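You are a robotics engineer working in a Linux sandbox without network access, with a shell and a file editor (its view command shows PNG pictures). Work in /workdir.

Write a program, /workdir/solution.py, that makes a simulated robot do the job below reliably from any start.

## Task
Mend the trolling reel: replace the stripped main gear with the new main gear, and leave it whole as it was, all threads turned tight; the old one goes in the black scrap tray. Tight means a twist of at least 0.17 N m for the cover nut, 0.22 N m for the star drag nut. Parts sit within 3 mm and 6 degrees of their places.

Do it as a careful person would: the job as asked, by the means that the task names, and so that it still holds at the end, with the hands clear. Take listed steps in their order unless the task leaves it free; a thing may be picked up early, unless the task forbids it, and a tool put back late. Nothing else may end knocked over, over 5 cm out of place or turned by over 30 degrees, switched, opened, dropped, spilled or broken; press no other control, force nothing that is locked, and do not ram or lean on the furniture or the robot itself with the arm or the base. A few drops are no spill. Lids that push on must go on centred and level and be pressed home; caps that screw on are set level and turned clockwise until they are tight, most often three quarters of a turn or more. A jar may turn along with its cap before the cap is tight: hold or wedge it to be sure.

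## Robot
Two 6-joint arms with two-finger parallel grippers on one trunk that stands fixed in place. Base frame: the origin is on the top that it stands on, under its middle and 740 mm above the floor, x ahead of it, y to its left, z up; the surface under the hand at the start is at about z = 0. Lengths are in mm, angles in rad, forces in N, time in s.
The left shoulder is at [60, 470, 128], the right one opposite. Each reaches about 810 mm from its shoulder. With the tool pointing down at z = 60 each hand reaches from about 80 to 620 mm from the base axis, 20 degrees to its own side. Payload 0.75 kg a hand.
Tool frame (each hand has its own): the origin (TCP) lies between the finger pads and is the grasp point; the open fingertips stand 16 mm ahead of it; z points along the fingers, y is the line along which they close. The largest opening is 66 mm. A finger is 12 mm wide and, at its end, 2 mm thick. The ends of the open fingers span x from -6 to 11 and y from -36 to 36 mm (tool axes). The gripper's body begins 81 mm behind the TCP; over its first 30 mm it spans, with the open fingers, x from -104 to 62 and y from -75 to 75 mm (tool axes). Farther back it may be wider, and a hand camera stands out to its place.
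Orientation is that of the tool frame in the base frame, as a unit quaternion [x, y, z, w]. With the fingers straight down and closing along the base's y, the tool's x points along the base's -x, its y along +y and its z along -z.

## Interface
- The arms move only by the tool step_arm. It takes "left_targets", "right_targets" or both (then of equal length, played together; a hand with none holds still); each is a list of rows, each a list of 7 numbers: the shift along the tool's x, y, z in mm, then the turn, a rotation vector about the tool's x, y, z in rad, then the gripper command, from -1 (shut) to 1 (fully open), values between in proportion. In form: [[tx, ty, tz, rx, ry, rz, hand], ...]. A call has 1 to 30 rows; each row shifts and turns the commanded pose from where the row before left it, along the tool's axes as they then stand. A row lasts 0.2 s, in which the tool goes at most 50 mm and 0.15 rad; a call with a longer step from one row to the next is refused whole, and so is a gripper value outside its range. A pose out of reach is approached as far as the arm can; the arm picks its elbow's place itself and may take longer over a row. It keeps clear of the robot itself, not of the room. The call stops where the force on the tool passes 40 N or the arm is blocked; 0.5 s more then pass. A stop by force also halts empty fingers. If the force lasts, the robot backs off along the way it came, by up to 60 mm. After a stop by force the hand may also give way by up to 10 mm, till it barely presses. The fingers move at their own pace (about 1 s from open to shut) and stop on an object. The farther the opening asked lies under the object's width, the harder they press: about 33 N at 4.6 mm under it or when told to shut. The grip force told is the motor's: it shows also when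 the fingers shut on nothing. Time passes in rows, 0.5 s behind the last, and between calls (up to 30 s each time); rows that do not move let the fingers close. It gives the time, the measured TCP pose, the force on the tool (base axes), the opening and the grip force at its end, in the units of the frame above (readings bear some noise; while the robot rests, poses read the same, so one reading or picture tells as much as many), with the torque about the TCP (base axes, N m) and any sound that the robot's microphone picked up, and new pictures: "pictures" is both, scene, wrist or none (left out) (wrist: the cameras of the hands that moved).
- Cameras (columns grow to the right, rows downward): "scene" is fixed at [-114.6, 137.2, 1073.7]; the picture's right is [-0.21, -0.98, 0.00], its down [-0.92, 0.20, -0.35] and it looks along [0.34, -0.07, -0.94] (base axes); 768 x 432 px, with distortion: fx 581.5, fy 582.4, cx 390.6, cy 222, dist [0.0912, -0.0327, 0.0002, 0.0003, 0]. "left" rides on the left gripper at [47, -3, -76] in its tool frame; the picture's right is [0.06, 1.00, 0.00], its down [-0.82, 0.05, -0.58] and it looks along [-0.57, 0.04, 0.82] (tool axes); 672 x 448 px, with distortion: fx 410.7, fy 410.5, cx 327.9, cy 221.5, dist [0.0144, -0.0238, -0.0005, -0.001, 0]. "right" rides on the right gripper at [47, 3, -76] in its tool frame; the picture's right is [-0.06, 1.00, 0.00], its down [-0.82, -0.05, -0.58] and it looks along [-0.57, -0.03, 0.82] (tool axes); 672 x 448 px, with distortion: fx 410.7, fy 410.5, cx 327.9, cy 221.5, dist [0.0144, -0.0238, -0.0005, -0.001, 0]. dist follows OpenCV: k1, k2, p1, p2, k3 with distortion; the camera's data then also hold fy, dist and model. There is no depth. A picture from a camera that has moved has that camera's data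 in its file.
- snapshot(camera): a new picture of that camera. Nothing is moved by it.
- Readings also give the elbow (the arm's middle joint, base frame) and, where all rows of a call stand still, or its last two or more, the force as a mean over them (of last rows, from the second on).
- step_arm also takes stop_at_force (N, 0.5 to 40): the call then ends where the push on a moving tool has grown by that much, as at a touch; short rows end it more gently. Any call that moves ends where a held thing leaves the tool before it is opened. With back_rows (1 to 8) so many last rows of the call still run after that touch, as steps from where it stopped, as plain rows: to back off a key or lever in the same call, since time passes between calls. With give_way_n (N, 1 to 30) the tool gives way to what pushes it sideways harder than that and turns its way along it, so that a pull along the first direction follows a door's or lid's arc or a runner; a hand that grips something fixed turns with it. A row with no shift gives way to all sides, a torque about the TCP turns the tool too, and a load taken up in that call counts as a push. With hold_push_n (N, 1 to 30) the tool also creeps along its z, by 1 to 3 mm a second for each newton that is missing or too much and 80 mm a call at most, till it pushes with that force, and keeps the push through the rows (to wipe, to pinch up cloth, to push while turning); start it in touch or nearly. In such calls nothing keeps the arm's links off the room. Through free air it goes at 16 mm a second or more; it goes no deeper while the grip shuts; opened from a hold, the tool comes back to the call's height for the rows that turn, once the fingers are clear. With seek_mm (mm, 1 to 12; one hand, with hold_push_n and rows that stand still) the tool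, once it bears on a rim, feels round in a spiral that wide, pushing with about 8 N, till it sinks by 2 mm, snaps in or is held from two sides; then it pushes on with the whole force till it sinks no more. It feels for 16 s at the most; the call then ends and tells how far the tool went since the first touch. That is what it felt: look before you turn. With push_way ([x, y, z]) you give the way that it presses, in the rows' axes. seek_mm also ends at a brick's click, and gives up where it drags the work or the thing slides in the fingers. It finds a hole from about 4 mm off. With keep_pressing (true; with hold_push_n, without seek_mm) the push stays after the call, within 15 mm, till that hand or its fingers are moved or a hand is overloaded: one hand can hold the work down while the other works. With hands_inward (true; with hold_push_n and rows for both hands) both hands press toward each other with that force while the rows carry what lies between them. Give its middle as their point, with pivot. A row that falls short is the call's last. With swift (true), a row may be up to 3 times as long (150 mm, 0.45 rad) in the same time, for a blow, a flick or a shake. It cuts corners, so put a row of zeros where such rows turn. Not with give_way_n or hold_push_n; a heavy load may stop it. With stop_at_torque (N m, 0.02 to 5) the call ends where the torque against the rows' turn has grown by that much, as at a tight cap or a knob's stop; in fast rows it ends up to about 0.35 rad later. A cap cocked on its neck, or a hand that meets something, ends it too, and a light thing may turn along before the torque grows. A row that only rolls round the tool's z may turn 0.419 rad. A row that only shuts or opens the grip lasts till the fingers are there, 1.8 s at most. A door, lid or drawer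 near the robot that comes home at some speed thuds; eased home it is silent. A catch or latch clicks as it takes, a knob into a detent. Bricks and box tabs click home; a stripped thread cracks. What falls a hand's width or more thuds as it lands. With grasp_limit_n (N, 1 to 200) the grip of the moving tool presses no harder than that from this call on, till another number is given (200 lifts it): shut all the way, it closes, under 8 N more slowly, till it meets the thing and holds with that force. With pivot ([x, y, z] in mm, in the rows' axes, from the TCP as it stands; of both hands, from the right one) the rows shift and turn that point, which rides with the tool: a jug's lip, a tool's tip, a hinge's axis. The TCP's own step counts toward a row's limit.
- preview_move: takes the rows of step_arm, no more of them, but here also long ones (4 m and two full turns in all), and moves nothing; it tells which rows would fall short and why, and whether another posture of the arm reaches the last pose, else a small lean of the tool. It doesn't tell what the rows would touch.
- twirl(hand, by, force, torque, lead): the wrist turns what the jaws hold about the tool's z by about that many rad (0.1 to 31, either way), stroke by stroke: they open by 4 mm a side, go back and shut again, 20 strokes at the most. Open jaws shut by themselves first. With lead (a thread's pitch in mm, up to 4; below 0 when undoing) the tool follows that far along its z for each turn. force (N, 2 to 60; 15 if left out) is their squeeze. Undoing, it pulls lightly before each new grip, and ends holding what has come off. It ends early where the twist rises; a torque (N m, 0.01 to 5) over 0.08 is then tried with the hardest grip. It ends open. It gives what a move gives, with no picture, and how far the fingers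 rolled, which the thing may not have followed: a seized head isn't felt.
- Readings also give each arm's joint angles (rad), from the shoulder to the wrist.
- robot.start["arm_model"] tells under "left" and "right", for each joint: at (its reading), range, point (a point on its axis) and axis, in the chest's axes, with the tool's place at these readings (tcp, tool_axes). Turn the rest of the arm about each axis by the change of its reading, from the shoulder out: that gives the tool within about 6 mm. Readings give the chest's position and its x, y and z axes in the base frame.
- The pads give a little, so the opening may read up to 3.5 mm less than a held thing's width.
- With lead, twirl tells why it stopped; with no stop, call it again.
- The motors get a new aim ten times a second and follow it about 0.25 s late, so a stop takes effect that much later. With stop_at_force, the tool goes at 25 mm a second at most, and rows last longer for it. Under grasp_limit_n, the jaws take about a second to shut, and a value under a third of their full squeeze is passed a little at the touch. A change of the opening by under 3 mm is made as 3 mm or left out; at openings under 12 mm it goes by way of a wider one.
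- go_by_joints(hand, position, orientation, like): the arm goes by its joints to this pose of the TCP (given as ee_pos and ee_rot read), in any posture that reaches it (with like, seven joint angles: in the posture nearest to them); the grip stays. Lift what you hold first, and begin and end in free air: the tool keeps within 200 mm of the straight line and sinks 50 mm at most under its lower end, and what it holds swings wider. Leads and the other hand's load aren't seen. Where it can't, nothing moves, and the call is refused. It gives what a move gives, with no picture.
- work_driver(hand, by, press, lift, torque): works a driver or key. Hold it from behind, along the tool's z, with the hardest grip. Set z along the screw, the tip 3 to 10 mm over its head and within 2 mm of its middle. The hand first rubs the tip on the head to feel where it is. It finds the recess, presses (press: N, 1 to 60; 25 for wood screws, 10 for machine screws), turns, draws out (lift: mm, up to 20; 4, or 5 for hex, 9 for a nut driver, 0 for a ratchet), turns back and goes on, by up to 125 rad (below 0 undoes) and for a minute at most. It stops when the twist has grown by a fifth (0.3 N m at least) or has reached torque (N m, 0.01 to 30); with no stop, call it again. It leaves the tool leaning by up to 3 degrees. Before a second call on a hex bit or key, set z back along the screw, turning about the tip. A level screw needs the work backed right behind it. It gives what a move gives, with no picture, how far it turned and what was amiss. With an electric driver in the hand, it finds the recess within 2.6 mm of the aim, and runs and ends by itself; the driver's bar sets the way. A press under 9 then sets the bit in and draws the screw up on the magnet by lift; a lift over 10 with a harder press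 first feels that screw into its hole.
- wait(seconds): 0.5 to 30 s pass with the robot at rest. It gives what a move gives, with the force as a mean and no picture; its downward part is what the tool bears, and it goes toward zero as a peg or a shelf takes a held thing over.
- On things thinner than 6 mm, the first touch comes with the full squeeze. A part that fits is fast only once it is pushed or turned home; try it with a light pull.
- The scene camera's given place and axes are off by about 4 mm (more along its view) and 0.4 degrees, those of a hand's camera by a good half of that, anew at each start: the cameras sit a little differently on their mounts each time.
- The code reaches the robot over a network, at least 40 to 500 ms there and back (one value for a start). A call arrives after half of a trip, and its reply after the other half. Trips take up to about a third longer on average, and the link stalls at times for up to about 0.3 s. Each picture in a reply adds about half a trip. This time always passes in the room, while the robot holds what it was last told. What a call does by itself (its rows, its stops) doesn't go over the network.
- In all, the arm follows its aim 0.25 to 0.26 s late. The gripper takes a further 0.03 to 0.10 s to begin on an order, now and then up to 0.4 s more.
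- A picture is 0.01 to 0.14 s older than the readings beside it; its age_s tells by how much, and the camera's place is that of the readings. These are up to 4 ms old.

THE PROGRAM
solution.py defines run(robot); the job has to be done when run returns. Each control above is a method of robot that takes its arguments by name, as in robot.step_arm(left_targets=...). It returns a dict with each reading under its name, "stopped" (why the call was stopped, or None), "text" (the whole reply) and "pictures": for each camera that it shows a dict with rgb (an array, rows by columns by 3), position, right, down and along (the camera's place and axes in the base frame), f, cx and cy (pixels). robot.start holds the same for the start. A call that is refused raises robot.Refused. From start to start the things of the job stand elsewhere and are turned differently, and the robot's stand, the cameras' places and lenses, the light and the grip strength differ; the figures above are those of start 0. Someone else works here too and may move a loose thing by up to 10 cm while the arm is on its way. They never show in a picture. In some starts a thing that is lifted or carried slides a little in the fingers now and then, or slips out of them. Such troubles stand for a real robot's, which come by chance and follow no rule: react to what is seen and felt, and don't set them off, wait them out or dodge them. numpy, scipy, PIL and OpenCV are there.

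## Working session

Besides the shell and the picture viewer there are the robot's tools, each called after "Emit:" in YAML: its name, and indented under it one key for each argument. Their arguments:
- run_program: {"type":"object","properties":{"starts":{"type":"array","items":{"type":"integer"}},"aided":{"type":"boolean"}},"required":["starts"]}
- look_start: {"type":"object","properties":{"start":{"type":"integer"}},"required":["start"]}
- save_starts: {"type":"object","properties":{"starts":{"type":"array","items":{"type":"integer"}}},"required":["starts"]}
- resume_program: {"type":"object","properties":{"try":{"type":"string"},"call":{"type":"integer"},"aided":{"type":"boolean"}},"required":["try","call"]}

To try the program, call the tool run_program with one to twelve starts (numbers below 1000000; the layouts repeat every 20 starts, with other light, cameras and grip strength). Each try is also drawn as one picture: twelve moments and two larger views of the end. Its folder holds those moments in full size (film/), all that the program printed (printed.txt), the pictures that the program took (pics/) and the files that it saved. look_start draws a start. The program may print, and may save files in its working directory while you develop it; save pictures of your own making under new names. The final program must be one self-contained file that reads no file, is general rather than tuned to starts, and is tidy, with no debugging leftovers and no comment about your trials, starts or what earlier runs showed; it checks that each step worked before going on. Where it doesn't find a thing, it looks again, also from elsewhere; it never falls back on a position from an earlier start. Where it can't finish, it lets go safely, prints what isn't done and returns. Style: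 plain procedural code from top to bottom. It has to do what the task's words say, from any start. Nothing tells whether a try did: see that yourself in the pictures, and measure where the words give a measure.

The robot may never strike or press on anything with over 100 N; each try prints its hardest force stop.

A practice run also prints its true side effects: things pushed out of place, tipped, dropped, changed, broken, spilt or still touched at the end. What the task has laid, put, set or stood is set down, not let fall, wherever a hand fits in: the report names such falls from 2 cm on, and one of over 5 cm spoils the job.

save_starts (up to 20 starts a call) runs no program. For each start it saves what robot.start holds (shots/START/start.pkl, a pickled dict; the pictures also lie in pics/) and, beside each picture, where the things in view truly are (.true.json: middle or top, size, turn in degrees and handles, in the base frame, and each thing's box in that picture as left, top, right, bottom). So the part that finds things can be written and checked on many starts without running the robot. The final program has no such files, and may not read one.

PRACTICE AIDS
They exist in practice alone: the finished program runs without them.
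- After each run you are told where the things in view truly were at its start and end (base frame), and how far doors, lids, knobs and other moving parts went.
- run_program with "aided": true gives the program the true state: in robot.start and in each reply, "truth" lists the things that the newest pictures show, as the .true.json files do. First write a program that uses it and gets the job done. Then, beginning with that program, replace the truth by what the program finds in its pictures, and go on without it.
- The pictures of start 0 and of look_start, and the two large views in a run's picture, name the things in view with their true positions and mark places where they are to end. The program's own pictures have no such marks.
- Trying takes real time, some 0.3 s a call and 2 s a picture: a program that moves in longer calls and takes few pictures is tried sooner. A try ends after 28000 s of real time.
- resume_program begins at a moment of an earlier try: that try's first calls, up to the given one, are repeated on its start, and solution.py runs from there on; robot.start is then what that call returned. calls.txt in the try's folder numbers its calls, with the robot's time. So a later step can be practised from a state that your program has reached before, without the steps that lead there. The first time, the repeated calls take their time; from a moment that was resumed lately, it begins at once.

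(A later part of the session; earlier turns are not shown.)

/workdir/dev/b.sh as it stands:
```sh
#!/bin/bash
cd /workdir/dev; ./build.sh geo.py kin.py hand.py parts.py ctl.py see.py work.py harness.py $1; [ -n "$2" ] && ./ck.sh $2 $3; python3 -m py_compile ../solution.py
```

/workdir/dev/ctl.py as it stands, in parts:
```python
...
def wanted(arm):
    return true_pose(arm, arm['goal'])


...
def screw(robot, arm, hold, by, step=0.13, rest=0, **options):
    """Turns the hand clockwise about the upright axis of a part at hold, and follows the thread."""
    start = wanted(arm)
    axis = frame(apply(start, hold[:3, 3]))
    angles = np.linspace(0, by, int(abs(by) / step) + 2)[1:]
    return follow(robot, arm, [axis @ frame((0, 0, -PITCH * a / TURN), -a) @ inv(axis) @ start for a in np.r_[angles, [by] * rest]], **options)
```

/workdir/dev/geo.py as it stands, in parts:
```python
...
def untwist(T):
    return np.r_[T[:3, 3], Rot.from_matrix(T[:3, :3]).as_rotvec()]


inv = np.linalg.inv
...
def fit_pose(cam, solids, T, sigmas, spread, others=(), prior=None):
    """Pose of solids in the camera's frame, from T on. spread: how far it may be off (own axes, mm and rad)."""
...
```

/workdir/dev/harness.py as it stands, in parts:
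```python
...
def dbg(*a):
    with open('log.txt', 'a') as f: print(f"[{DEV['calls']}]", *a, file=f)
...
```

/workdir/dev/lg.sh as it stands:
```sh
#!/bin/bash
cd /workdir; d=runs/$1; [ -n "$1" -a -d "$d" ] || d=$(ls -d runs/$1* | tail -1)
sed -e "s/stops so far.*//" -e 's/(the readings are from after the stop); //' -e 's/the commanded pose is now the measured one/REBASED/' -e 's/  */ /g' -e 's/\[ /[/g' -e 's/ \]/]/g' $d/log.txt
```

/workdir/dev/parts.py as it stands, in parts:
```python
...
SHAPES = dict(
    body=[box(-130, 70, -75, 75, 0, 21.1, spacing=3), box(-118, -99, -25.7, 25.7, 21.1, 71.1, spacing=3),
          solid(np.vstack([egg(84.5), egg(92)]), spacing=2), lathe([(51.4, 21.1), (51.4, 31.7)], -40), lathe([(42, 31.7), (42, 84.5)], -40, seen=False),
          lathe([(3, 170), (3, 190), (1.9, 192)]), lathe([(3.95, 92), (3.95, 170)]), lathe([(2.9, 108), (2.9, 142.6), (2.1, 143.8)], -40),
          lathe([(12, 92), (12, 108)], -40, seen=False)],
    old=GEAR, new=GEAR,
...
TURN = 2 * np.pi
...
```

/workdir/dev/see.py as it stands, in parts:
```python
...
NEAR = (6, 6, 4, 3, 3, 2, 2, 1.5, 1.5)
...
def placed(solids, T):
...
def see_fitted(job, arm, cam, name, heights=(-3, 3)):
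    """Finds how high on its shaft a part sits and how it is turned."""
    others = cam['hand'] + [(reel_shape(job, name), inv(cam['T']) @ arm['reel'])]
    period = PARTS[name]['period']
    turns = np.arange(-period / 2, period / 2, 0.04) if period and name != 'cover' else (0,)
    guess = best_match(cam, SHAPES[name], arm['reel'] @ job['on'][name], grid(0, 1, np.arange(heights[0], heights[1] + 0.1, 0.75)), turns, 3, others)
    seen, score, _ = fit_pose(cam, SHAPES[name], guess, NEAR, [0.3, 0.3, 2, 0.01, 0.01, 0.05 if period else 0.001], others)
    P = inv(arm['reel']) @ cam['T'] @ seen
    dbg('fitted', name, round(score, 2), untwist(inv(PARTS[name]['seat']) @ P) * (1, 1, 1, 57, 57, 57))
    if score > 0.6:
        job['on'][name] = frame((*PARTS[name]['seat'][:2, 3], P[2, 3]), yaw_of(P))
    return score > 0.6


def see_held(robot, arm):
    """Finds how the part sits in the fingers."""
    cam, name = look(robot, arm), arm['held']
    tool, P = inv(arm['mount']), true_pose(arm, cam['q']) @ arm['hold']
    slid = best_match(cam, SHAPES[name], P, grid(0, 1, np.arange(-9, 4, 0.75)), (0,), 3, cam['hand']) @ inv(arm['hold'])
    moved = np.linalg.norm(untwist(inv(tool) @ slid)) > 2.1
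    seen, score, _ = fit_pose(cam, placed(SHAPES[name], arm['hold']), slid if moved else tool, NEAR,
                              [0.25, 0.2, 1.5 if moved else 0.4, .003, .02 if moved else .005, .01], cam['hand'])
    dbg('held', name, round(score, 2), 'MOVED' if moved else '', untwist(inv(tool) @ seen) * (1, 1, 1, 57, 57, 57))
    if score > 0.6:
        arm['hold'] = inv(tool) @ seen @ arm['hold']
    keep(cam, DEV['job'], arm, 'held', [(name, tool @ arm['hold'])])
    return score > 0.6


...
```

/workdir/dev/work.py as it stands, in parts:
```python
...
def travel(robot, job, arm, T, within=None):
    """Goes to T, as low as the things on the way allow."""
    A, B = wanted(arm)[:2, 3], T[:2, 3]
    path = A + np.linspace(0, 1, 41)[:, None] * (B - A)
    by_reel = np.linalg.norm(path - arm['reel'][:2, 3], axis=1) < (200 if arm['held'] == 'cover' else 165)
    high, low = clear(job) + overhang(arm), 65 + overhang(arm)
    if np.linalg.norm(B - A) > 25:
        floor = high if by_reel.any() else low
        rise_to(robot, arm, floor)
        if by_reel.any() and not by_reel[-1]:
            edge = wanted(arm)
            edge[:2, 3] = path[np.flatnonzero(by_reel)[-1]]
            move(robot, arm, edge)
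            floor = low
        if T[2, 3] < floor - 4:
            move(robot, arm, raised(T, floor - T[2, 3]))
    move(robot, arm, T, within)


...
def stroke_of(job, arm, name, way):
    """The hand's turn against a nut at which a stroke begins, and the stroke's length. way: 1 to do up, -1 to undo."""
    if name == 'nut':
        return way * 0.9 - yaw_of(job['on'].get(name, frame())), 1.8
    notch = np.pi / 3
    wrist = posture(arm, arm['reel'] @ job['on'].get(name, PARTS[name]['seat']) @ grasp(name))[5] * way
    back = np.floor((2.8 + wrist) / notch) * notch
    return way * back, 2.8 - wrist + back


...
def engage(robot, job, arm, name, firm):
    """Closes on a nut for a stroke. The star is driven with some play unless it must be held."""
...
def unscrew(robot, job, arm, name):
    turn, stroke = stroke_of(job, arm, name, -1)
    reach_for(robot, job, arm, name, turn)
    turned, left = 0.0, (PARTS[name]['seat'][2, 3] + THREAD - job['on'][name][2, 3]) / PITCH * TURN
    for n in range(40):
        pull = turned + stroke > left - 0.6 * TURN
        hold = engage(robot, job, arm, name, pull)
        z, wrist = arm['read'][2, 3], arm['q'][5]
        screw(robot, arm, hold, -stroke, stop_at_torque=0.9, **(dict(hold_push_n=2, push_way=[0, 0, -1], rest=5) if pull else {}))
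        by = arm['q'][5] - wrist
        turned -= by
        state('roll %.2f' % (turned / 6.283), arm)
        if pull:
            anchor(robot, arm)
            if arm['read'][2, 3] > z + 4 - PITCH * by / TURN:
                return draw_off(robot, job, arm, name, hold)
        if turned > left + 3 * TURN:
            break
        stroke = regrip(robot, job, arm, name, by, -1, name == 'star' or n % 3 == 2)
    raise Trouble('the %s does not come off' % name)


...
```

Emit:
run_program:
  starts: [0,17]
  aided: true

```text
start 0: the program ran to its end; ended at 278 s after 142 calls; force stops 0; side effects: troll star is still touched; picture: runs/027_start0/film.png
truly, at the start (base frame, mm): trolling reel middle [218.0, -14.0, 96.0], turned -55.0 degrees; new main gear middle [213.0, 205.0, 13.0], turned -97.0 degrees; side cover middle [219.0, -16.0, 117.0], turned -55.0 degrees; reel crank middle [236.0, -38.0, 187.0], turned -55.0 degrees; cover nut middle [213.0, -6.0, 142.0], turned -55.0 degrees; star drag nut middle [236.0, -38.0, 164.0], turned -55.0 degrees; crank cap middle [236.0, -38.0, 189.0], turned -55.0 degrees; black scrap tray top [200.0, -279.0, 4.0], turned -89.0 degrees; gear change leaflet middle [523.0, -143.0, 133.0], turned -87.0 degrees; black scrap tray middle [200.0, -279.0, 15.0], turned -89.0 degrees; decoy motor middle [530.0, 340.0, 27.0], turned 102.0 degrees; white spares tray middle [213.0, 205.0, 8.0], turned -97.0 degrees
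truly, at the end (base frame, mm): trolling reel middle [218.0, -14.0, 96.0], turned -55.0 degrees; new main gear middle [213.0, 205.0, 13.0], turned -97.0 degrees; side cover middle [220.0, -16.0, 117.0], turned -55.0 degrees; spacer sleeve middle [236.0, -39.0, 150.0], turned -55.0 degrees; reel crank middle [286.0, -621.0, 18.0], turned 180.0 degrees; cover nut middle [213.0, -6.0, 142.0], turned -55.0 degrees; star drag nut middle [237.0, -40.0, 230.0], turned 170.0 degrees; crank cap middle [238.0, -544.0, 9.0], turned 179.0 degrees; black scrap tray top [200.0, -279.0, 4.0], turned -89.0 degrees; black scrap tray middle [200.0, -279.0, 15.0], turned -89.0 degrees; gear change leaflet middle [523.0, -143.0, 133.0], turned -87.0 degrees; white spares tray middle [213.0, 205.0, 8.0], turned -97.0 degrees; decoy motor middle [530.0, 340.0, 27.0], turned 102.0 degrees
140 TROUBLE off a pose is out of reach [238. -46. 247.]
END a pose is out of reach 140 step 3

start 17: the program ran to its end; ended at 229 s after 134 calls; force stops 0; side effects: troll star is still touched; picture: runs/027_start17/film.png
truly, at the start (base frame, mm): trolling reel middle [233.0, 27.0, 96.0], turned -91.0 degrees; new main gear middle [257.0, 236.0, 13.0], turned -74.0 degrees; side cover middle [233.0, 25.0, 117.0], turned -91.0 degrees; spacer sleeve middle [232.0, -3.0, 150.0], turned -91.0 degrees; reel crank middle [232.0, -3.0, 187.0], turned -91.0 degrees; cover nut middle [233.0, 37.0, 142.0], turned -91.0 degrees; star drag nut middle [232.0, -3.0, 164.0], turned -91.0 degrees; crank cap middle [232.0, -3.0, 189.0], turned -91.0 degrees; black scrap tray top [260.0, -224.0, 4.0], turned -89.0 degrees; black scrap tray middle [260.0, -224.0, 15.0], turned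 -89.0 degrees; white spares tray middle [257.0, 236.0, 8.0], turned -74.0 degrees; gear change leaflet middle [550.0, -71.0, 133.0], turned -88.0 degrees
truly, at the end (base frame, mm): trolling reel middle [233.0, 27.0, 96.0], turned -91.0 degrees; new main gear middle [257.0, 236.0, 13.0], turned -74.0 degrees; side cover middle [233.0, 25.0, 117.0], turned -91.0 degrees; spacer sleeve middle [232.0, -3.0, 150.0], turned -91.0 degrees; reel crank middle [291.0, -627.0, 18.0], turned 180.0 degrees; cover nut middle [233.0, 37.0, 142.0], turned -91.0 degrees; star drag nut middle [230.0, -5.0, 234.0], turned 111.0 degrees; crank cap middle [246.0, -552.0, 9.0], turned -180.0 degrees; black scrap tray top [260.0, -224.0, 4.0], turned -89.0 degrees; black scrap tray middle [260.0, -224.0, 15.0], turned -89.0 degrees; white spares tray middle [257.0, 236.0, 8.0], turned -74.0 degrees; gear change leaflet middle [550.0, -71.0, 133.0], turned -88.0 degrees; decoy motor middle [580.0, 390.0, 27.0], turned 102.0 degrees
132 TROUBLE off a pose is out of reach [220.  -8. 252.]
END a pose is out of reach 132 step 3
```

```bash
cd /workdir/dev && ./lg.sh 027_start17 | cut -c1-170 | sed -n '/off crank/,$p' | sed -e 's/lag \[[^]]*\] //' | grep -v -E "settle" | head -64; ./lg.sh 027_start0 | grep -E "held|part|set |fitted c|at c"| cut -c1-130
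```

```text
[65] == checkpoint off crank call 65 cpu 5
[69] see star 0 0.78 [-0.49 0.02 0.54 0.04 -0.17 -0.21] 439
[69] surprise 1.3
[69] fitted star 0.81 [0.04 -0.3 0.32 -0.23 0.01 -0.08]
[73] see star 0 0.75 [0.25 -0.01 0.79 0.06 -0.08 0.17] 401
[73] surprise 1.6
[73] fitted star 0.79 [0.06 -0.27 -0.01 -0.26 -0.13 -0.22]
[74] at star pad [-0.1 0.9 161.7] z [0.1 -0.] w 65.9 F [4.6 11.7 2.4] [-0.14 0.12 -0.02] roll 1.77
[75] play pad [-0.5 0.1 161.3] z [-0.1 0.1] w 41.1 F [4.2 13.1 3.] [-0.12 0.15 0.] roll 1.77
[77] roll 0.72 pad [-0. 0.1 163.] z [-0.7 -0.] w 41.1 F [1.9 8.1 -0.7] [0.17 -0.06 -0.04] roll -2.79
[80] see star 0 0.74 [-0.05 0.03 -0.24 0.27 0.19 0.34] 268
[80] surprise 2.5
[80] fitted star 0.8 [-0.17 -0.16 1.34 0.37 -0.18 -98.59]
[83] play pad [0.8 -0.1 161.8] z [-0.2 0.] w 42.9 F [3.4 9.6 2.2] [-0.1 0.16 0.01] roll 2.44
[85] roll 1.56 pad [0. 0.6 162.8] z [0.1 0.2] w 41.1 F [3.9 15.1 1.8] [-0.13 -0.04 -0.05] roll -2.79
[88] see star 0 0.75 [0.07 -0.29 -0.19 0.2 0.09 0.05] 269
[88] surprise 1.3
[88] fitted star 0.81 [-0.18 -0.21 2.41 0.35 0.03 -156.4]
[90] play pad [1. 0.3 164.2] z [0. -0.1] w 42.5 F [-1. -4.2 -2.5] [-0.01 0.05 0.03] roll 2.41
[92] roll 2.39 pad [-0.1 -0.1 166.] z [-0.2 -0.1] w 41.1 F [0.1 5.6 -1.6] [0.13 0.03 -0.02] roll -2.81
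[95] see star 0 0.76 [0.11 0.13 -0.15 0.16 0.09 0.03] 263
[95] surprise 0.9
[95] fitted star 0.8 [-0.24 -0.15 3.5 -0.52 -0.12 141.46]
[97] play pad [1.4 -1.4 163.5] z [0.5 -0.1] w 43.3 F [-2.1 -5.6 -0.6] [0.18 -0.14 -0.01] roll 2.42
[99] roll 3.22 pad [-1.3 -1.9 165.1] z [-0.3 -0.] w 43.3 F [2.3 9.6 -0.4] [0.26 -0.01 -0.01] roll -2.8
[102] see star 0 0.76 [0.02 0.03 -0.02 0.15 0.05 -0.07] 261
[102] surprise 0.7
[102] fitted star 0.8 [-0.21 -0.18 4.62 -0.29 -0.41 78.24]
[104] play pad [1. -0.3 166.3] z [0.4 0.1] w 42.5 F [0.8 2.8 -4.6] [-0.08 0.05 0.04] roll 2.49
[106] roll 4.06 pad [-1.2 -0.1 167.9] z [-0. 0.1] w 41.1 F [4.4 11.5 2.6] [-0.11 0.01 -0.05] roll -2.75
[109] see star 0 0.75 [0. -0.17 0.02 0.06 0.15 -0.07] 257
[109] surprise 0.6
[109] fitted star 0.8 [-0.3 -0.15 5.82 0.02 -0.42 16.77]
[112] play pad [-0.1 -1. 166.8] z [0.1 -0.2] w 41.1 F [2.3 3.3 -0.7] [0.07 0.06 0.04] roll 2.52
[114] roll 4.90 pad [-1.3 -0.2 167.5] z [-0.3 -0.1] w 41.1 F [1.8 6.8 0.6] [0.13 -0.1 -0.04] roll -2.76
[117] see star 0 0.75 [0.14 0.21 -0.19 0.08 -0.04 -0.06] 264
[117] surprise 0.3
[117] fitted star 0.8 [-0.34 -0.12 6.94 0.16 -0.43 -40.66]
[119] play pad [-0.2 -0.2 167.] z [-0.4 -0.] w 42.2 F [3.4 9.9 -0.5] [-0.11 0.07 0.02] roll 2.48
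[121] roll 5.73 pad [-0.8 0.5 167.8] z [-0.5 0.3] w 41.1 F [4.7 13.9 2.1] [-0.13 0. -0.08] roll -2.78
[124] see star 0 0.76 [-0.04 0.29 0.2 0.1 0.06 0.05] 263
[124] surprise 0.5
[124] fitted star 0.81 [-0.24 -0.16 7.78 0.28 -0.31 -98.78]
[126] grip star pad [-0.9 -0.2 170.5] z [-0.5 0.4] w 36.3 F [0. -0.9 2.8] [-0.05 -0.09 -0.05] roll 2.46
[129] roll 6.57 pad [0.8 -1.2 218.] z [0.2 0.9] w 35.9 F [-1.3 -4.7 -5.2] [0.12 -0.06 0.01] roll -2.79
[131] drawn pad [1.2 -1.8 233.7] z [0. 1.] w 35.9 F [-3.6 -12. -6.9] [0.17 -0.11 -0.04] roll -2.79
[131] up pad [1.2 -1.8 233.7] z [0. 1.] w 35.9 F [-3.6 -12. -6.9] [0.17 -0.11 -0.04] roll -2.79
[132] held star 0.78 MOVED [0.66 -0.01 0.8 0.04 1. 0.31]
[132] TROUBLE a pose is out of reach
[15] fitted cap 0.78 [0.01 0.01 0.08 -0.03 0.02 -0.]
[18] fitted cap 0.79 [-0.09 0.02 -0.13 0.07 -0.23 -0.]
[20] at cap pad [-0.1 -0.8 183.4] z [0.1 -0.2] lag [2.1 -0.3 5. 0.9 -0.1 -0.3] w 33.9 F [-1.8 -4.1 -4.1] [0.23 0.01 0.02] roll -0.
[25] held cap 0.72 MOVED [-0.41 0.08 -0.88 0.05 -0.71 0.02]
[29] held cap 0.79 [-0.19 -0.01 0.24 0.02 -0.03 0.]
[33] set cap [237.03 -548.45 -1.12]
[38] part cap 0.83 [0.52 -1.59 0.06 0.06 -0.01 -0.52] [236.52 -546.86 -1.06]
[42] fitted crank 0.81 [-0.22 -0.06 0.21 -0.04 -0.5 0.02]
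[46] fitted crank 0.8 [-0.16 0.01 0.22 0.05 -0.28 -0.04]
[47] at crank pad [-0.2 0.2 172.6] z [0.1 -0.2] lag [-1. -1.3 14.8 2.1 -0.7 -0.1] w 37.4 F [4.5 11.5 2.7] [-0.18 0.13 0.] roll -0.
[52] held crank 0.79 [-0.59 -0.1 -0.17 0.07 0.09 1.22]
[56] held crank 0.8 [-0.16 0.02 0.27 0.06 -0.21 0.04]
[62] set crank [284.74 -624.72 -1.67]
[67] part crank 0.83 [0.45 -0.41 -0.84 0.04 -0.09 -0.05] [284.3 -624.3 -2.51]
[140] held star 0.77 [0.5 0.07 0.17 0.01 0.34 -0.38]
```

```bash
cd /workdir/dev && python3 - <<'E'
s=open('work.py').read()
s=s.replace("""            edge = wanted(arm)
            edge[:2, 3] = path[np.flatnonzero(by_reel)[-1]]
""","""            edge = T.copy()
            edge[:3, 3] = (*path[np.flatnonzero(by_reel)[-1]], wanted(arm)[2, 3])
""")
s=s.replace("""np.floor((2.8 + wrist) / notch) * notch
    return way * back, 2.8 - wrist + back""","""np.floor((2.7 + wrist) / notch) * notch
    return way * back, 2.7 - wrist + back""")
s=s.replace("""        pull = turned + stroke > left - 0.6 * TURN
        hold = engage(robot, job, arm, name, pull)
        z, wrist = arm['read'][2, 3], arm['q'][5]
        screw(robot, arm, hold, -stroke, stop_at_torque=0.9, **(dict(hold_push_n=2, push_way=[0, 0, -1], rest=5) if pull else {}))
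""","""        pull = turned > left - 1
        hold = engage(robot, job, arm, name, pull)
        z, wrist = arm['read'][2, 3], arm['q'][5]
        screw(robot, arm, hold, -(1.6 if pull else stroke), stop_at_torque=0.9, **(dict(hold_push_n=2, push_way=[0, 0, -1], rest=3) if pull else {}))
""")
open('work.py','w').write(s)
s=open('see.py').read()
a=s.index("    moved = np.linalg.norm(untwist(inv(tool) @ slid))"); b=s.index("    if score > 0.6:\n        arm['hold']")
s=s[:a]+"""    solids = placed(SHAPES[name], arm['hold'])
    seen, score, _ = fit_pose(cam, solids, tool, NEAR, [0.25, 0.2, 0.4, .003, .005, .01], cam['hand'])
    other, match, _ = fit_pose(cam, solids, slid, NEAR, [0.25, 0.2, 1.5, .003, .03, .01], cam['hand'])
    dbg('held', name, round(score, 2), untwist(inv(tool) @ seen) * (1, 1, 1, 57, 57, 57), 'MOVED' if match > score + 0.05 else '', round(match, 2), untwist(inv(tool) @ other) * (1, 1, 1, 57, 57, 57))
    if match > score + 0.05:
        seen, score = other, match
"""+s[b:]
open('see.py','w').write(s)
E
./b.sh y2.py; ls -l --time-style=full-iso ../runs/027_start0 | awk '{print $7,$9}' | sort | sed -n '2p;$p';  ls -l --time-style=full-iso ../runs/026_start17 | awk '{print $7,$9}' | sort | sed -n '2p;$p'
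```

```text
00:00:00.000000000 calls.txt
10:53:52.230052083 film
00:00:00.000000000 calls.txt
09:52:43.669897349 film
```

Emit:
run_program:
  starts: [0,1,2,4,5,17]
  aided: true

```text
start 0: the program ran to its end; ended at 1082 s after 729 calls; force stops 0; side effects: none; picture: runs/028_start0/film.png
truly, at the start (base frame, mm): trolling reel middle [218.0, -14.0, 96.0], turned -55.0 degrees; new main gear middle [213.0, 205.0, 13.0], turned -97.0 degrees; side cover middle [219.0, -16.0, 117.0], turned -55.0 degrees; reel crank middle [236.0, -38.0, 187.0], turned -55.0 degrees; cover nut middle [213.0, -6.0, 142.0], turned -55.0 degrees; star drag nut middle [236.0, -38.0, 164.0], turned -55.0 degrees; crank cap middle [236.0, -38.0, 189.0], turned -55.0 degrees; black scrap tray top [200.0, -279.0, 4.0], turned -89.0 degrees; gear change leaflet middle [523.0, -143.0, 133.0], turned -87.0 degrees; black scrap tray middle [200.0, -279.0, 15.0], turned -89.0 degrees; decoy motor middle [530.0, 340.0, 27.0], turned 102.0 degrees; white spares tray middle [213.0, 205.0, 8.0], turned -97.0 degrees
truly, at the end (base frame, mm): trolling reel middle [218.0, -15.0, 96.0], turned -55.0 degrees; new main gear middle [235.0, -40.0, 105.0], turned -111.0 degrees; drag drum middle [346.0, -461.0, 5.0], turned 171.0 degrees; side cover middle [447.0, -558.0, 25.0], turned -90.0 degrees; reel crank middle [286.0, -622.0, 18.0], turned 179.0 degrees; cover nut middle [341.0, -546.0, 13.0], turned -157.0 degrees; star drag nut middle [270.0, -447.0, 6.0], turned -58.0 degrees; stripped main gear middle [198.0, -277.0, 13.0], turned -92.0 degrees; black scrap tray top [200.0, -279.0, 4.0], turned -89.0 degrees; black scrap tray middle [200.0,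 -279.0, 15.0], turned -89.0 degrees; white spares tray middle [213.0, 205.0, 8.0], turned -97.0 degrees; gear change leaflet middle [523.0, -143.0, 133.0], turned -87.0 degrees; decoy motor middle [530.0, 340.0, 27.0], turned 102.0 degrees
460 located new ([213.0, 205.0, 13.0], -97.0, 0) reel ([218.0, -15.0, 96.0], -55.0, 0)
553 TROUBLE on the new is not down in its place [236. -41. 230.]
610 TROUBLE on the new is not down in its place [238. -40. 232.]
668 TROUBLE on the new is not down in its place [235. -41. 232.]
721 TROUBLE on the new is not down in its place [237. -40. 231.]
END gave up 727 step 10

start 1: the program ran to its end; ended at 1883 s after 1211 calls; force stops 0; side effects: none; picture: runs/028_start1/film.png
truly, at the start (base frame, mm): trolling reel middle [209.0, -94.0, 96.0], turned -120.0 degrees; new main gear middle [248.0, 166.0, 13.0], turned -109.0 degrees; side cover middle [208.0, -96.0, 117.0], turned -120.0 degrees; reel crank middle [194.0, -120.0, 187.0], turned -120.0 degrees; cover nut middle [214.0, -85.0, 142.0], turned -120.0 degrees; star drag nut middle [194.0, -120.0, 164.0], turned -120.0 degrees; crank cap middle [194.0, -120.0, 189.0], turned -120.0 degrees; black scrap tray top [221.0, -331.0, 4.0], turned -94.0 degrees; black scrap tray middle [221.0, -331.0, 15.0], turned -94.0 degrees; gear change leaflet middle [556.0, -193.0, 133.0], turned -90.0 degrees; white spares tray middle [248.0, 166.0, 8.0], turned -109.0 degrees
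truly, at the end (base frame, mm): trolling reel middle [209.0, -95.0, 96.0], turned -120.0 degrees; new main gear middle [194.0, -121.0, 105.0], turned 179.0 degrees; side cover middle [208.0, -98.0, 117.0], turned -121.0 degrees; reel crank middle [194.0, -122.0, 187.0], turned -120.0 degrees; cover nut middle [214.0, -87.0, 143.0], turned -30.0 degrees; star drag nut middle [194.0, -121.0, 164.0], turned -15.0 degrees; crank cap middle [194.0, -121.0, 189.0], turned -119.0 degrees; stripped main gear middle [223.0, -332.0, 13.0], turned -90.0 degrees; black scrap tray top [221.0, -331.0, 4.0], turned -94.0 degrees; black scrap tray middle [221.0, -331.0, 15.0], turned -94.0 degrees; white spares tray middle [248.0, 166.0, 8.0], turned -109.0 degrees; gear change leaflet middle [556.0, -193.0, 133.0], turned -90.0 degrees; decoy motor middle [580.0, 290.0, 27.0], turned 102.0 degrees
440 located new ([248.0, 166.0, 13.0], -109.0, 0) reel ([209.0, -95.0, 96.0], -120.0, 0)
950 TROUBLE on the star is not down in its place [ 190. -118.  226.]
done 1209

start 2: the program ran to its end; ended at 1590 s after 1081 calls; force stops 0; side effects: none; picture: runs/028_start2/film.png
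truly, at the start (base frame, mm): trolling reel middle [167.0, -43.0, 96.0], turned -95.0 degrees; new main gear middle [213.0, 195.0, 13.0], turned -81.0 degrees; side cover middle [167.0, -45.0, 117.0], turned -95.0 degrees; reel crank middle [164.0, -72.0, 187.0], turned -95.0 degrees; cover nut middle [168.0, -33.0, 142.0], turned -95.0 degrees; star drag nut middle [164.0, -72.0, 164.0], turned -95.0 degrees; crank cap middle [164.0, -72.0, 189.0], turned -95.0 degrees; black scrap tray top [172.0, -273.0, 4.0], turned -89.0 degrees; black scrap tray middle [172.0, -273.0, 15.0], turned -89.0 degrees; decoy motor middle [530.0, 340.0, 27.0], turned 102.0 degrees; gear change leaflet middle [514.0, -99.0, 133.0], turned -96.0 degrees
truly, at the end (base frame, mm): trolling reel middle [166.0, -43.0, 96.0], turned -95.0 degrees; new main gear middle [164.0, -72.0, 105.0], turned -130.0 degrees; side cover middle [166.0, -45.0, 117.0], turned -93.0 degrees; reel crank middle [164.0, -72.0, 187.0], turned -95.0 degrees; cover nut middle [167.0, -33.0, 143.0], turned -14.0 degrees; star drag nut middle [164.0, -73.0, 164.0], turned 90.0 degrees; crank cap middle [164.0, -73.0, 189.0], turned -95.0 degrees; stripped main gear middle [173.0, -274.0, 13.0], turned -90.0 degrees; black scrap tray top [172.0, -273.0, 4.0], turned -89.0 degrees; black scrap tray middle [172.0, -273.0, 15.0], turned -89.0 degrees; decoy motor middle [530.0, 340.0, 27.0], turned 102.0 degrees; white spares tray middle [213.0, 195.0, 8.0], turned -81.0 degrees
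436 located new ([213.0, 195.0, 13.0], -81.0, 0) reel ([167.0, -43.0, 96.0], -95.0, 0)
619 TROUBLE on the cover is not down in its place [165. -74. 229.]
done 1079

start 4: the program ran to its end; ended at 92 s after 62 calls; force stops 0; side effects: none; picture: runs/028_start4/film.png
truly, at the start (base frame, mm): trolling reel middle [197.0, 25.0, 96.0], turned -94.0 degrees; new main gear middle [186.0, 311.0, 13.0], turned -106.0 degrees; side cover middle [197.0, 23.0, 117.0], turned -94.0 degrees; spacer sleeve middle [195.0, -5.0, 150.0], turned -94.0 degrees; reel crank middle [195.0, -5.0, 187.0], turned -94.0 degrees; cover nut middle [198.0, 35.0, 142.0], turned -94.0 degrees; star drag nut middle [195.0, -5.0, 164.0], turned -94.0 degrees; crank cap middle [195.0, -5.0, 189.0], turned -94.0 degrees; black scrap tray top [176.0, -176.0, 4.0], turned -85.0 degrees; black scrap tray middle [176.0, -176.0, 15.0], turned -85.0 degrees; gear change leaflet middle [521.0, -45.0, 133.0], turned -94.0 degrees; white spares tray middle [186.0, 311.0, 8.0], turned -106.0 degrees
truly, at the end (base frame, mm): trolling reel middle [197.0, 25.0, 96.0], turned -94.0 degrees; new main gear middle [186.0, 311.0, 13.0], turned -106.0 degrees; side cover middle [197.0, 23.0, 117.0], turned -94.0 degrees; spacer sleeve middle [195.0, -5.0, 150.0], turned -94.0 degrees; reel crank middle [277.0, -545.0, 11.0], turned 180.0 degrees; cover nut middle [198.0, 35.0, 142.0], turned -94.0 degrees; star drag nut middle [195.0, -5.0, 164.0], turned -94.0 degrees; crank cap middle [258.0, -557.0, 9.0], turned -179.0 degrees; black scrap tray top [176.0, -176.0, 4.0], turned -85.0 degrees; white spares tray middle [186.0, 311.0, 8.0], turned -106.0 degrees; decoy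 motor middle [530.0, 440.0, 27.0], turned 102.0 degrees
54 TROUBLE off the crank is not in the fingers [ 276. -567.   95.]
60 located crank ([277.0, -545.0, 11.0], 180.0, 93) reel ([197.0, 25.0, 96.0], -94.0, 0)
END 'not upright' 60 step 2

start 5: the program ran to its end; ended at 1694 s after 1107 calls; force stops 0; side effects: none; picture: runs/028_start5/film.png
truly, at the start (base frame, mm): trolling reel middle [161.0, -65.0, 96.0], turned -100.0 degrees; new main gear middle [217.0, 237.0, 13.0], turned -110.0 degrees; side cover middle [160.0, -67.0, 117.0], turned -100.0 degrees; reel crank middle [155.0, -94.0, 187.0], turned -100.0 degrees; cover nut middle [162.0, -55.0, 142.0], turned -100.0 degrees; star drag nut middle [155.0, -94.0, 164.0], turned -100.0 degrees; crank cap middle [155.0, -94.0, 189.0], turned -100.0 degrees; black scrap tray top [189.0, -280.0, 4.0], turned -86.0 degrees; decoy motor middle [530.0, 340.0, 27.0], turned 102.0 degrees; black scrap tray middle [189.0, -280.0, 15.0], turned -86.0 degrees; white spares tray middle [217.0, 237.0, 8.0], turned -110.0 degrees
truly, at the end (base frame, mm): trolling reel middle [160.0, -68.0, 96.0], turned -101.0 degrees; new main gear middle [154.0, -98.0, 105.0], turned -165.0 degrees; side cover middle [159.0, -72.0, 117.0], turned -101.0 degrees; spacer sleeve middle [154.0, -97.0, 150.0], turned -105.0 degrees; reel crank middle [293.0, -622.0, 18.0], turned -180.0 degrees; cover nut middle [162.0, -59.0, 143.0], turned -3.0 degrees; star drag nut middle [279.0, -475.0, 6.0], turned 117.0 degrees; stripped main gear middle [194.0, -280.0, 13.0], turned -92.0 degrees; black scrap tray top [189.0, -280.0, 4.0], turned -86.0 degrees; black scrap tray middle [189.0, -280.0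, 15.0], turned -86.0 degrees; gear change leaflet middle [505.0, -95.0, 133.0], turned -91.0 degrees; white spares tray middle [217.0, 237.0, 8.0], turned -110.0 degrees; decoy motor middle [530.0, 340.0, 27.0], turned 102.0 degrees
439 TROUBLE off the old is not in the fingers [151. -94. 204.]
445 located old ([154.0, -98.0, 105.0], -99.0, 0) reel ([160.0, -68.0, 96.0], -101.0, 0)
471 located new ([217.0, 237.0, 13.0], -110.0, 0) reel ([160.0, -68.0, 96.0], -101.0, 0)
558 TROUBLE on the new is not down in its place [151. -97. 227.]
610 TROUBLE on the new is not down in its place [151. -92. 226.]
967 TROUBLE on the sleeve is not down in its place [152. -92. 229.]
1010 TROUBLE on the sleeve is not down in its place [152. -93. 227.]
1055 TROUBLE on the sleeve is not down in its place [152. -92. 227.]
1100 TROUBLE on the sleeve is not down in its place [153. -92. 227.]
END gave up 1105 step 14

start 17: the program ran to its end; ended at 1927 s after 1449 calls; force stops 0; side effects: none; picture: runs/028_start17/film.png
truly, at the start (base frame, mm): trolling reel middle [233.0, 27.0, 96.0], turned -91.0 degrees; new main gear middle [257.0, 236.0, 13.0], turned -74.0 degrees; side cover middle [233.0, 25.0, 117.0], turned -91.0 degrees; spacer sleeve middle [232.0, -3.0, 150.0], turned -91.0 degrees; reel crank middle [232.0, -3.0, 187.0], turned -91.0 degrees; cover nut middle [233.0, 37.0, 142.0], turned -91.0 degrees; star drag nut middle [232.0, -3.0, 164.0], turned -91.0 degrees; crank cap middle [232.0, -3.0, 189.0], turned -91.0 degrees; black scrap tray top [260.0, -224.0, 4.0], turned -89.0 degrees; black scrap tray middle [260.0, -224.0, 15.0], turned -89.0 degrees; white spares tray middle [257.0, 236.0, 8.0], turned -74.0 degrees; gear change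 leaflet middle [550.0, -71.0, 133.0], turned -88.0 degrees
truly, at the end (base frame, mm): trolling reel middle [228.0, 19.0, 96.0], turned -89.0 degrees; new main gear middle [228.0, -10.0, 105.0], turned -118.0 degrees; side cover middle [229.0, 18.0, 117.0], turned -90.0 degrees; spacer sleeve middle [228.0, -11.0, 150.0], turned -91.0 degrees; reel crank middle [229.0, -10.0, 187.0], turned -89.0 degrees; cover nut middle [228.0, 29.0, 143.0], turned -2.0 degrees; star drag nut middle [229.0, -11.0, 164.0], turned 4.0 degrees; crank cap middle [229.0, -11.0, 189.0], turned -89.0 degrees; stripped main gear middle [264.0, -225.0, 13.0], turned -91.0 degrees; black scrap tray top [260.0, -224.0, 4.0], turned -89.0 degrees; white spares tray middle [257.0, 236.0, 8.0], turned -74.0 degrees; black scrap tray middle [260.0, -224.0, 15.0], turned -89.0 degrees; decoy motor middle [580.0, 390.0, 27.0], turned 102.0 degrees
452 located new ([257.0, 236.0, 13.0], -74.0, 0) reel ([229.0, 21.0, 96.0], -89.0, 0)
858 TROUBLE on the nut is not down in its place [219.  27. 226.]
done 1447
```

```bash
cd /workdir/dev && for s in 0 1 2 5 17; do echo "--- $s"; ./lg.sh 028_start$s | grep -E -B1 "TROUBLE" | grep -v "^--" | grep -v TROUBLE | cut -c1-100; ./lg.sh 028_start$s | grep -E "rests" | sed 's/rests //' | tr '\n' ' '; echo; done; ./lg.sh 028_start1 | grep -E "SEEK|before seek" | sed -e 's/lag \[[^]]*\] //' | cut -c1-330 | head -8
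```

```text
--- 0
[553] fitted new 0.83 [-0.01 -0.07 -2.96 0.07 0.09 -0.]
[610] fitted new 0.82 [-0.01 -0.04 -2.13 -0.02 0.18 -0.]
[668] fitted new 0.82 [-0.12 -0.26 -2.93 0.25 0. 0.]
[721] fitted new 0.83 [-0.12 -0.19 -2.63 0.16 -0.01 0.]
[546] new 0.1 [603] new -0.7 [661] new -0.2 [714] new -0.6 
--- 1
[950] fitted star 0.8 [0.26 -0.34 -2.1 0.56 0.78 91.86]
[527] new -0.7 [571] drum 0.6 [611] cover 1.2 [640] nut -2.8 [840] sleeve -1.3 [875] star 2.6 [879] star 0.4 [1056] star -0.7 [1164] crank -1.7 [1198] cap -1.6 
--- 2
[619] fitted cover 0.82 [0.1 -0.59 -2.25 1.05 0.82 -2.46]
[521] new -0.9 [569] drum 0.8 [613] cover 2.2 [659] cover 0.7 [694] nut -2.9 [885] sleeve -2.1 [924] star 2.4 [1033] crank -1.3 [1067] cap -1.1 
--- 5
[439] STOP pad [4.9 -0.7 186.4] z [1.5 -0.2] lag [1.3 7. -54. 3.2 -0.9 -0.1] w 5.6 F [-1.6 -6.5 1.4]
[558] fitted new 0.84 [0.16 0.11 -2.07 -0.15 0.22 -0.]
[610] fitted new 0.85 [-0.16 -0.05 2.24 0.08 -0.05 -0.]
[967] fitted sleeve 0.83 [-0.51 0.36 3.63 -0.27 0.1 0.]
[1010] fitted sleeve 0.83 [-0.58 0.28 3.66 -0.15 0.13 -0.]
[1055] fitted sleeve 0.83 [-0.6 0.29 3.46 -0.2 0.09 0.]
[1100] fitted sleeve 0.84 [-0.58 0.18 3.52 -0.09 0.15 -0.]
[552] new -0.1 [604] new -1.3 [652] new -0.2 [690] drum 1.0 [735] cover 1.6 [771] nut -1.8 [956] sleeve 26.6 [961] sleeve -0.2 [1004] sleeve 0.9 [1049] sleeve 0.2 [1094] sleeve 0.7 
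--- 17
[858] fitted nut 0.79 [-0.07 -0.01 -2.21 0. -0.21 -0.]
[542] new -0.6 [590] drum 7.8 [595] drum 1.0 [642] cover 1.0 [679] nut 4.4 [685] nut -3.1 [1040] nut 6.1 [1044] nut -1.6 [1264] sleeve -0.7 [1302] star 0.2 [1405] crank -0.1 [1435] cap 0.3 
[876] before seek pad [0.2 -1.2 171.] z [0. 0.1] w 38.0 F [-0.7 -1.4 -3.] [0.11 -0.15 0.03] roll -1.86
[877] SEEK pad [0.7 -1.1 168.4] z [-0.1 -0.6] w 36.8 F [0.8 4.1 6.8] [-0.37 0.2 0.] roll -1.87 the right tool went since the first touch: [-0.4, -1.2, -2.6] stopped in row 3 (right hand): it sank and bears again, or is held from two sides; REBASED
```

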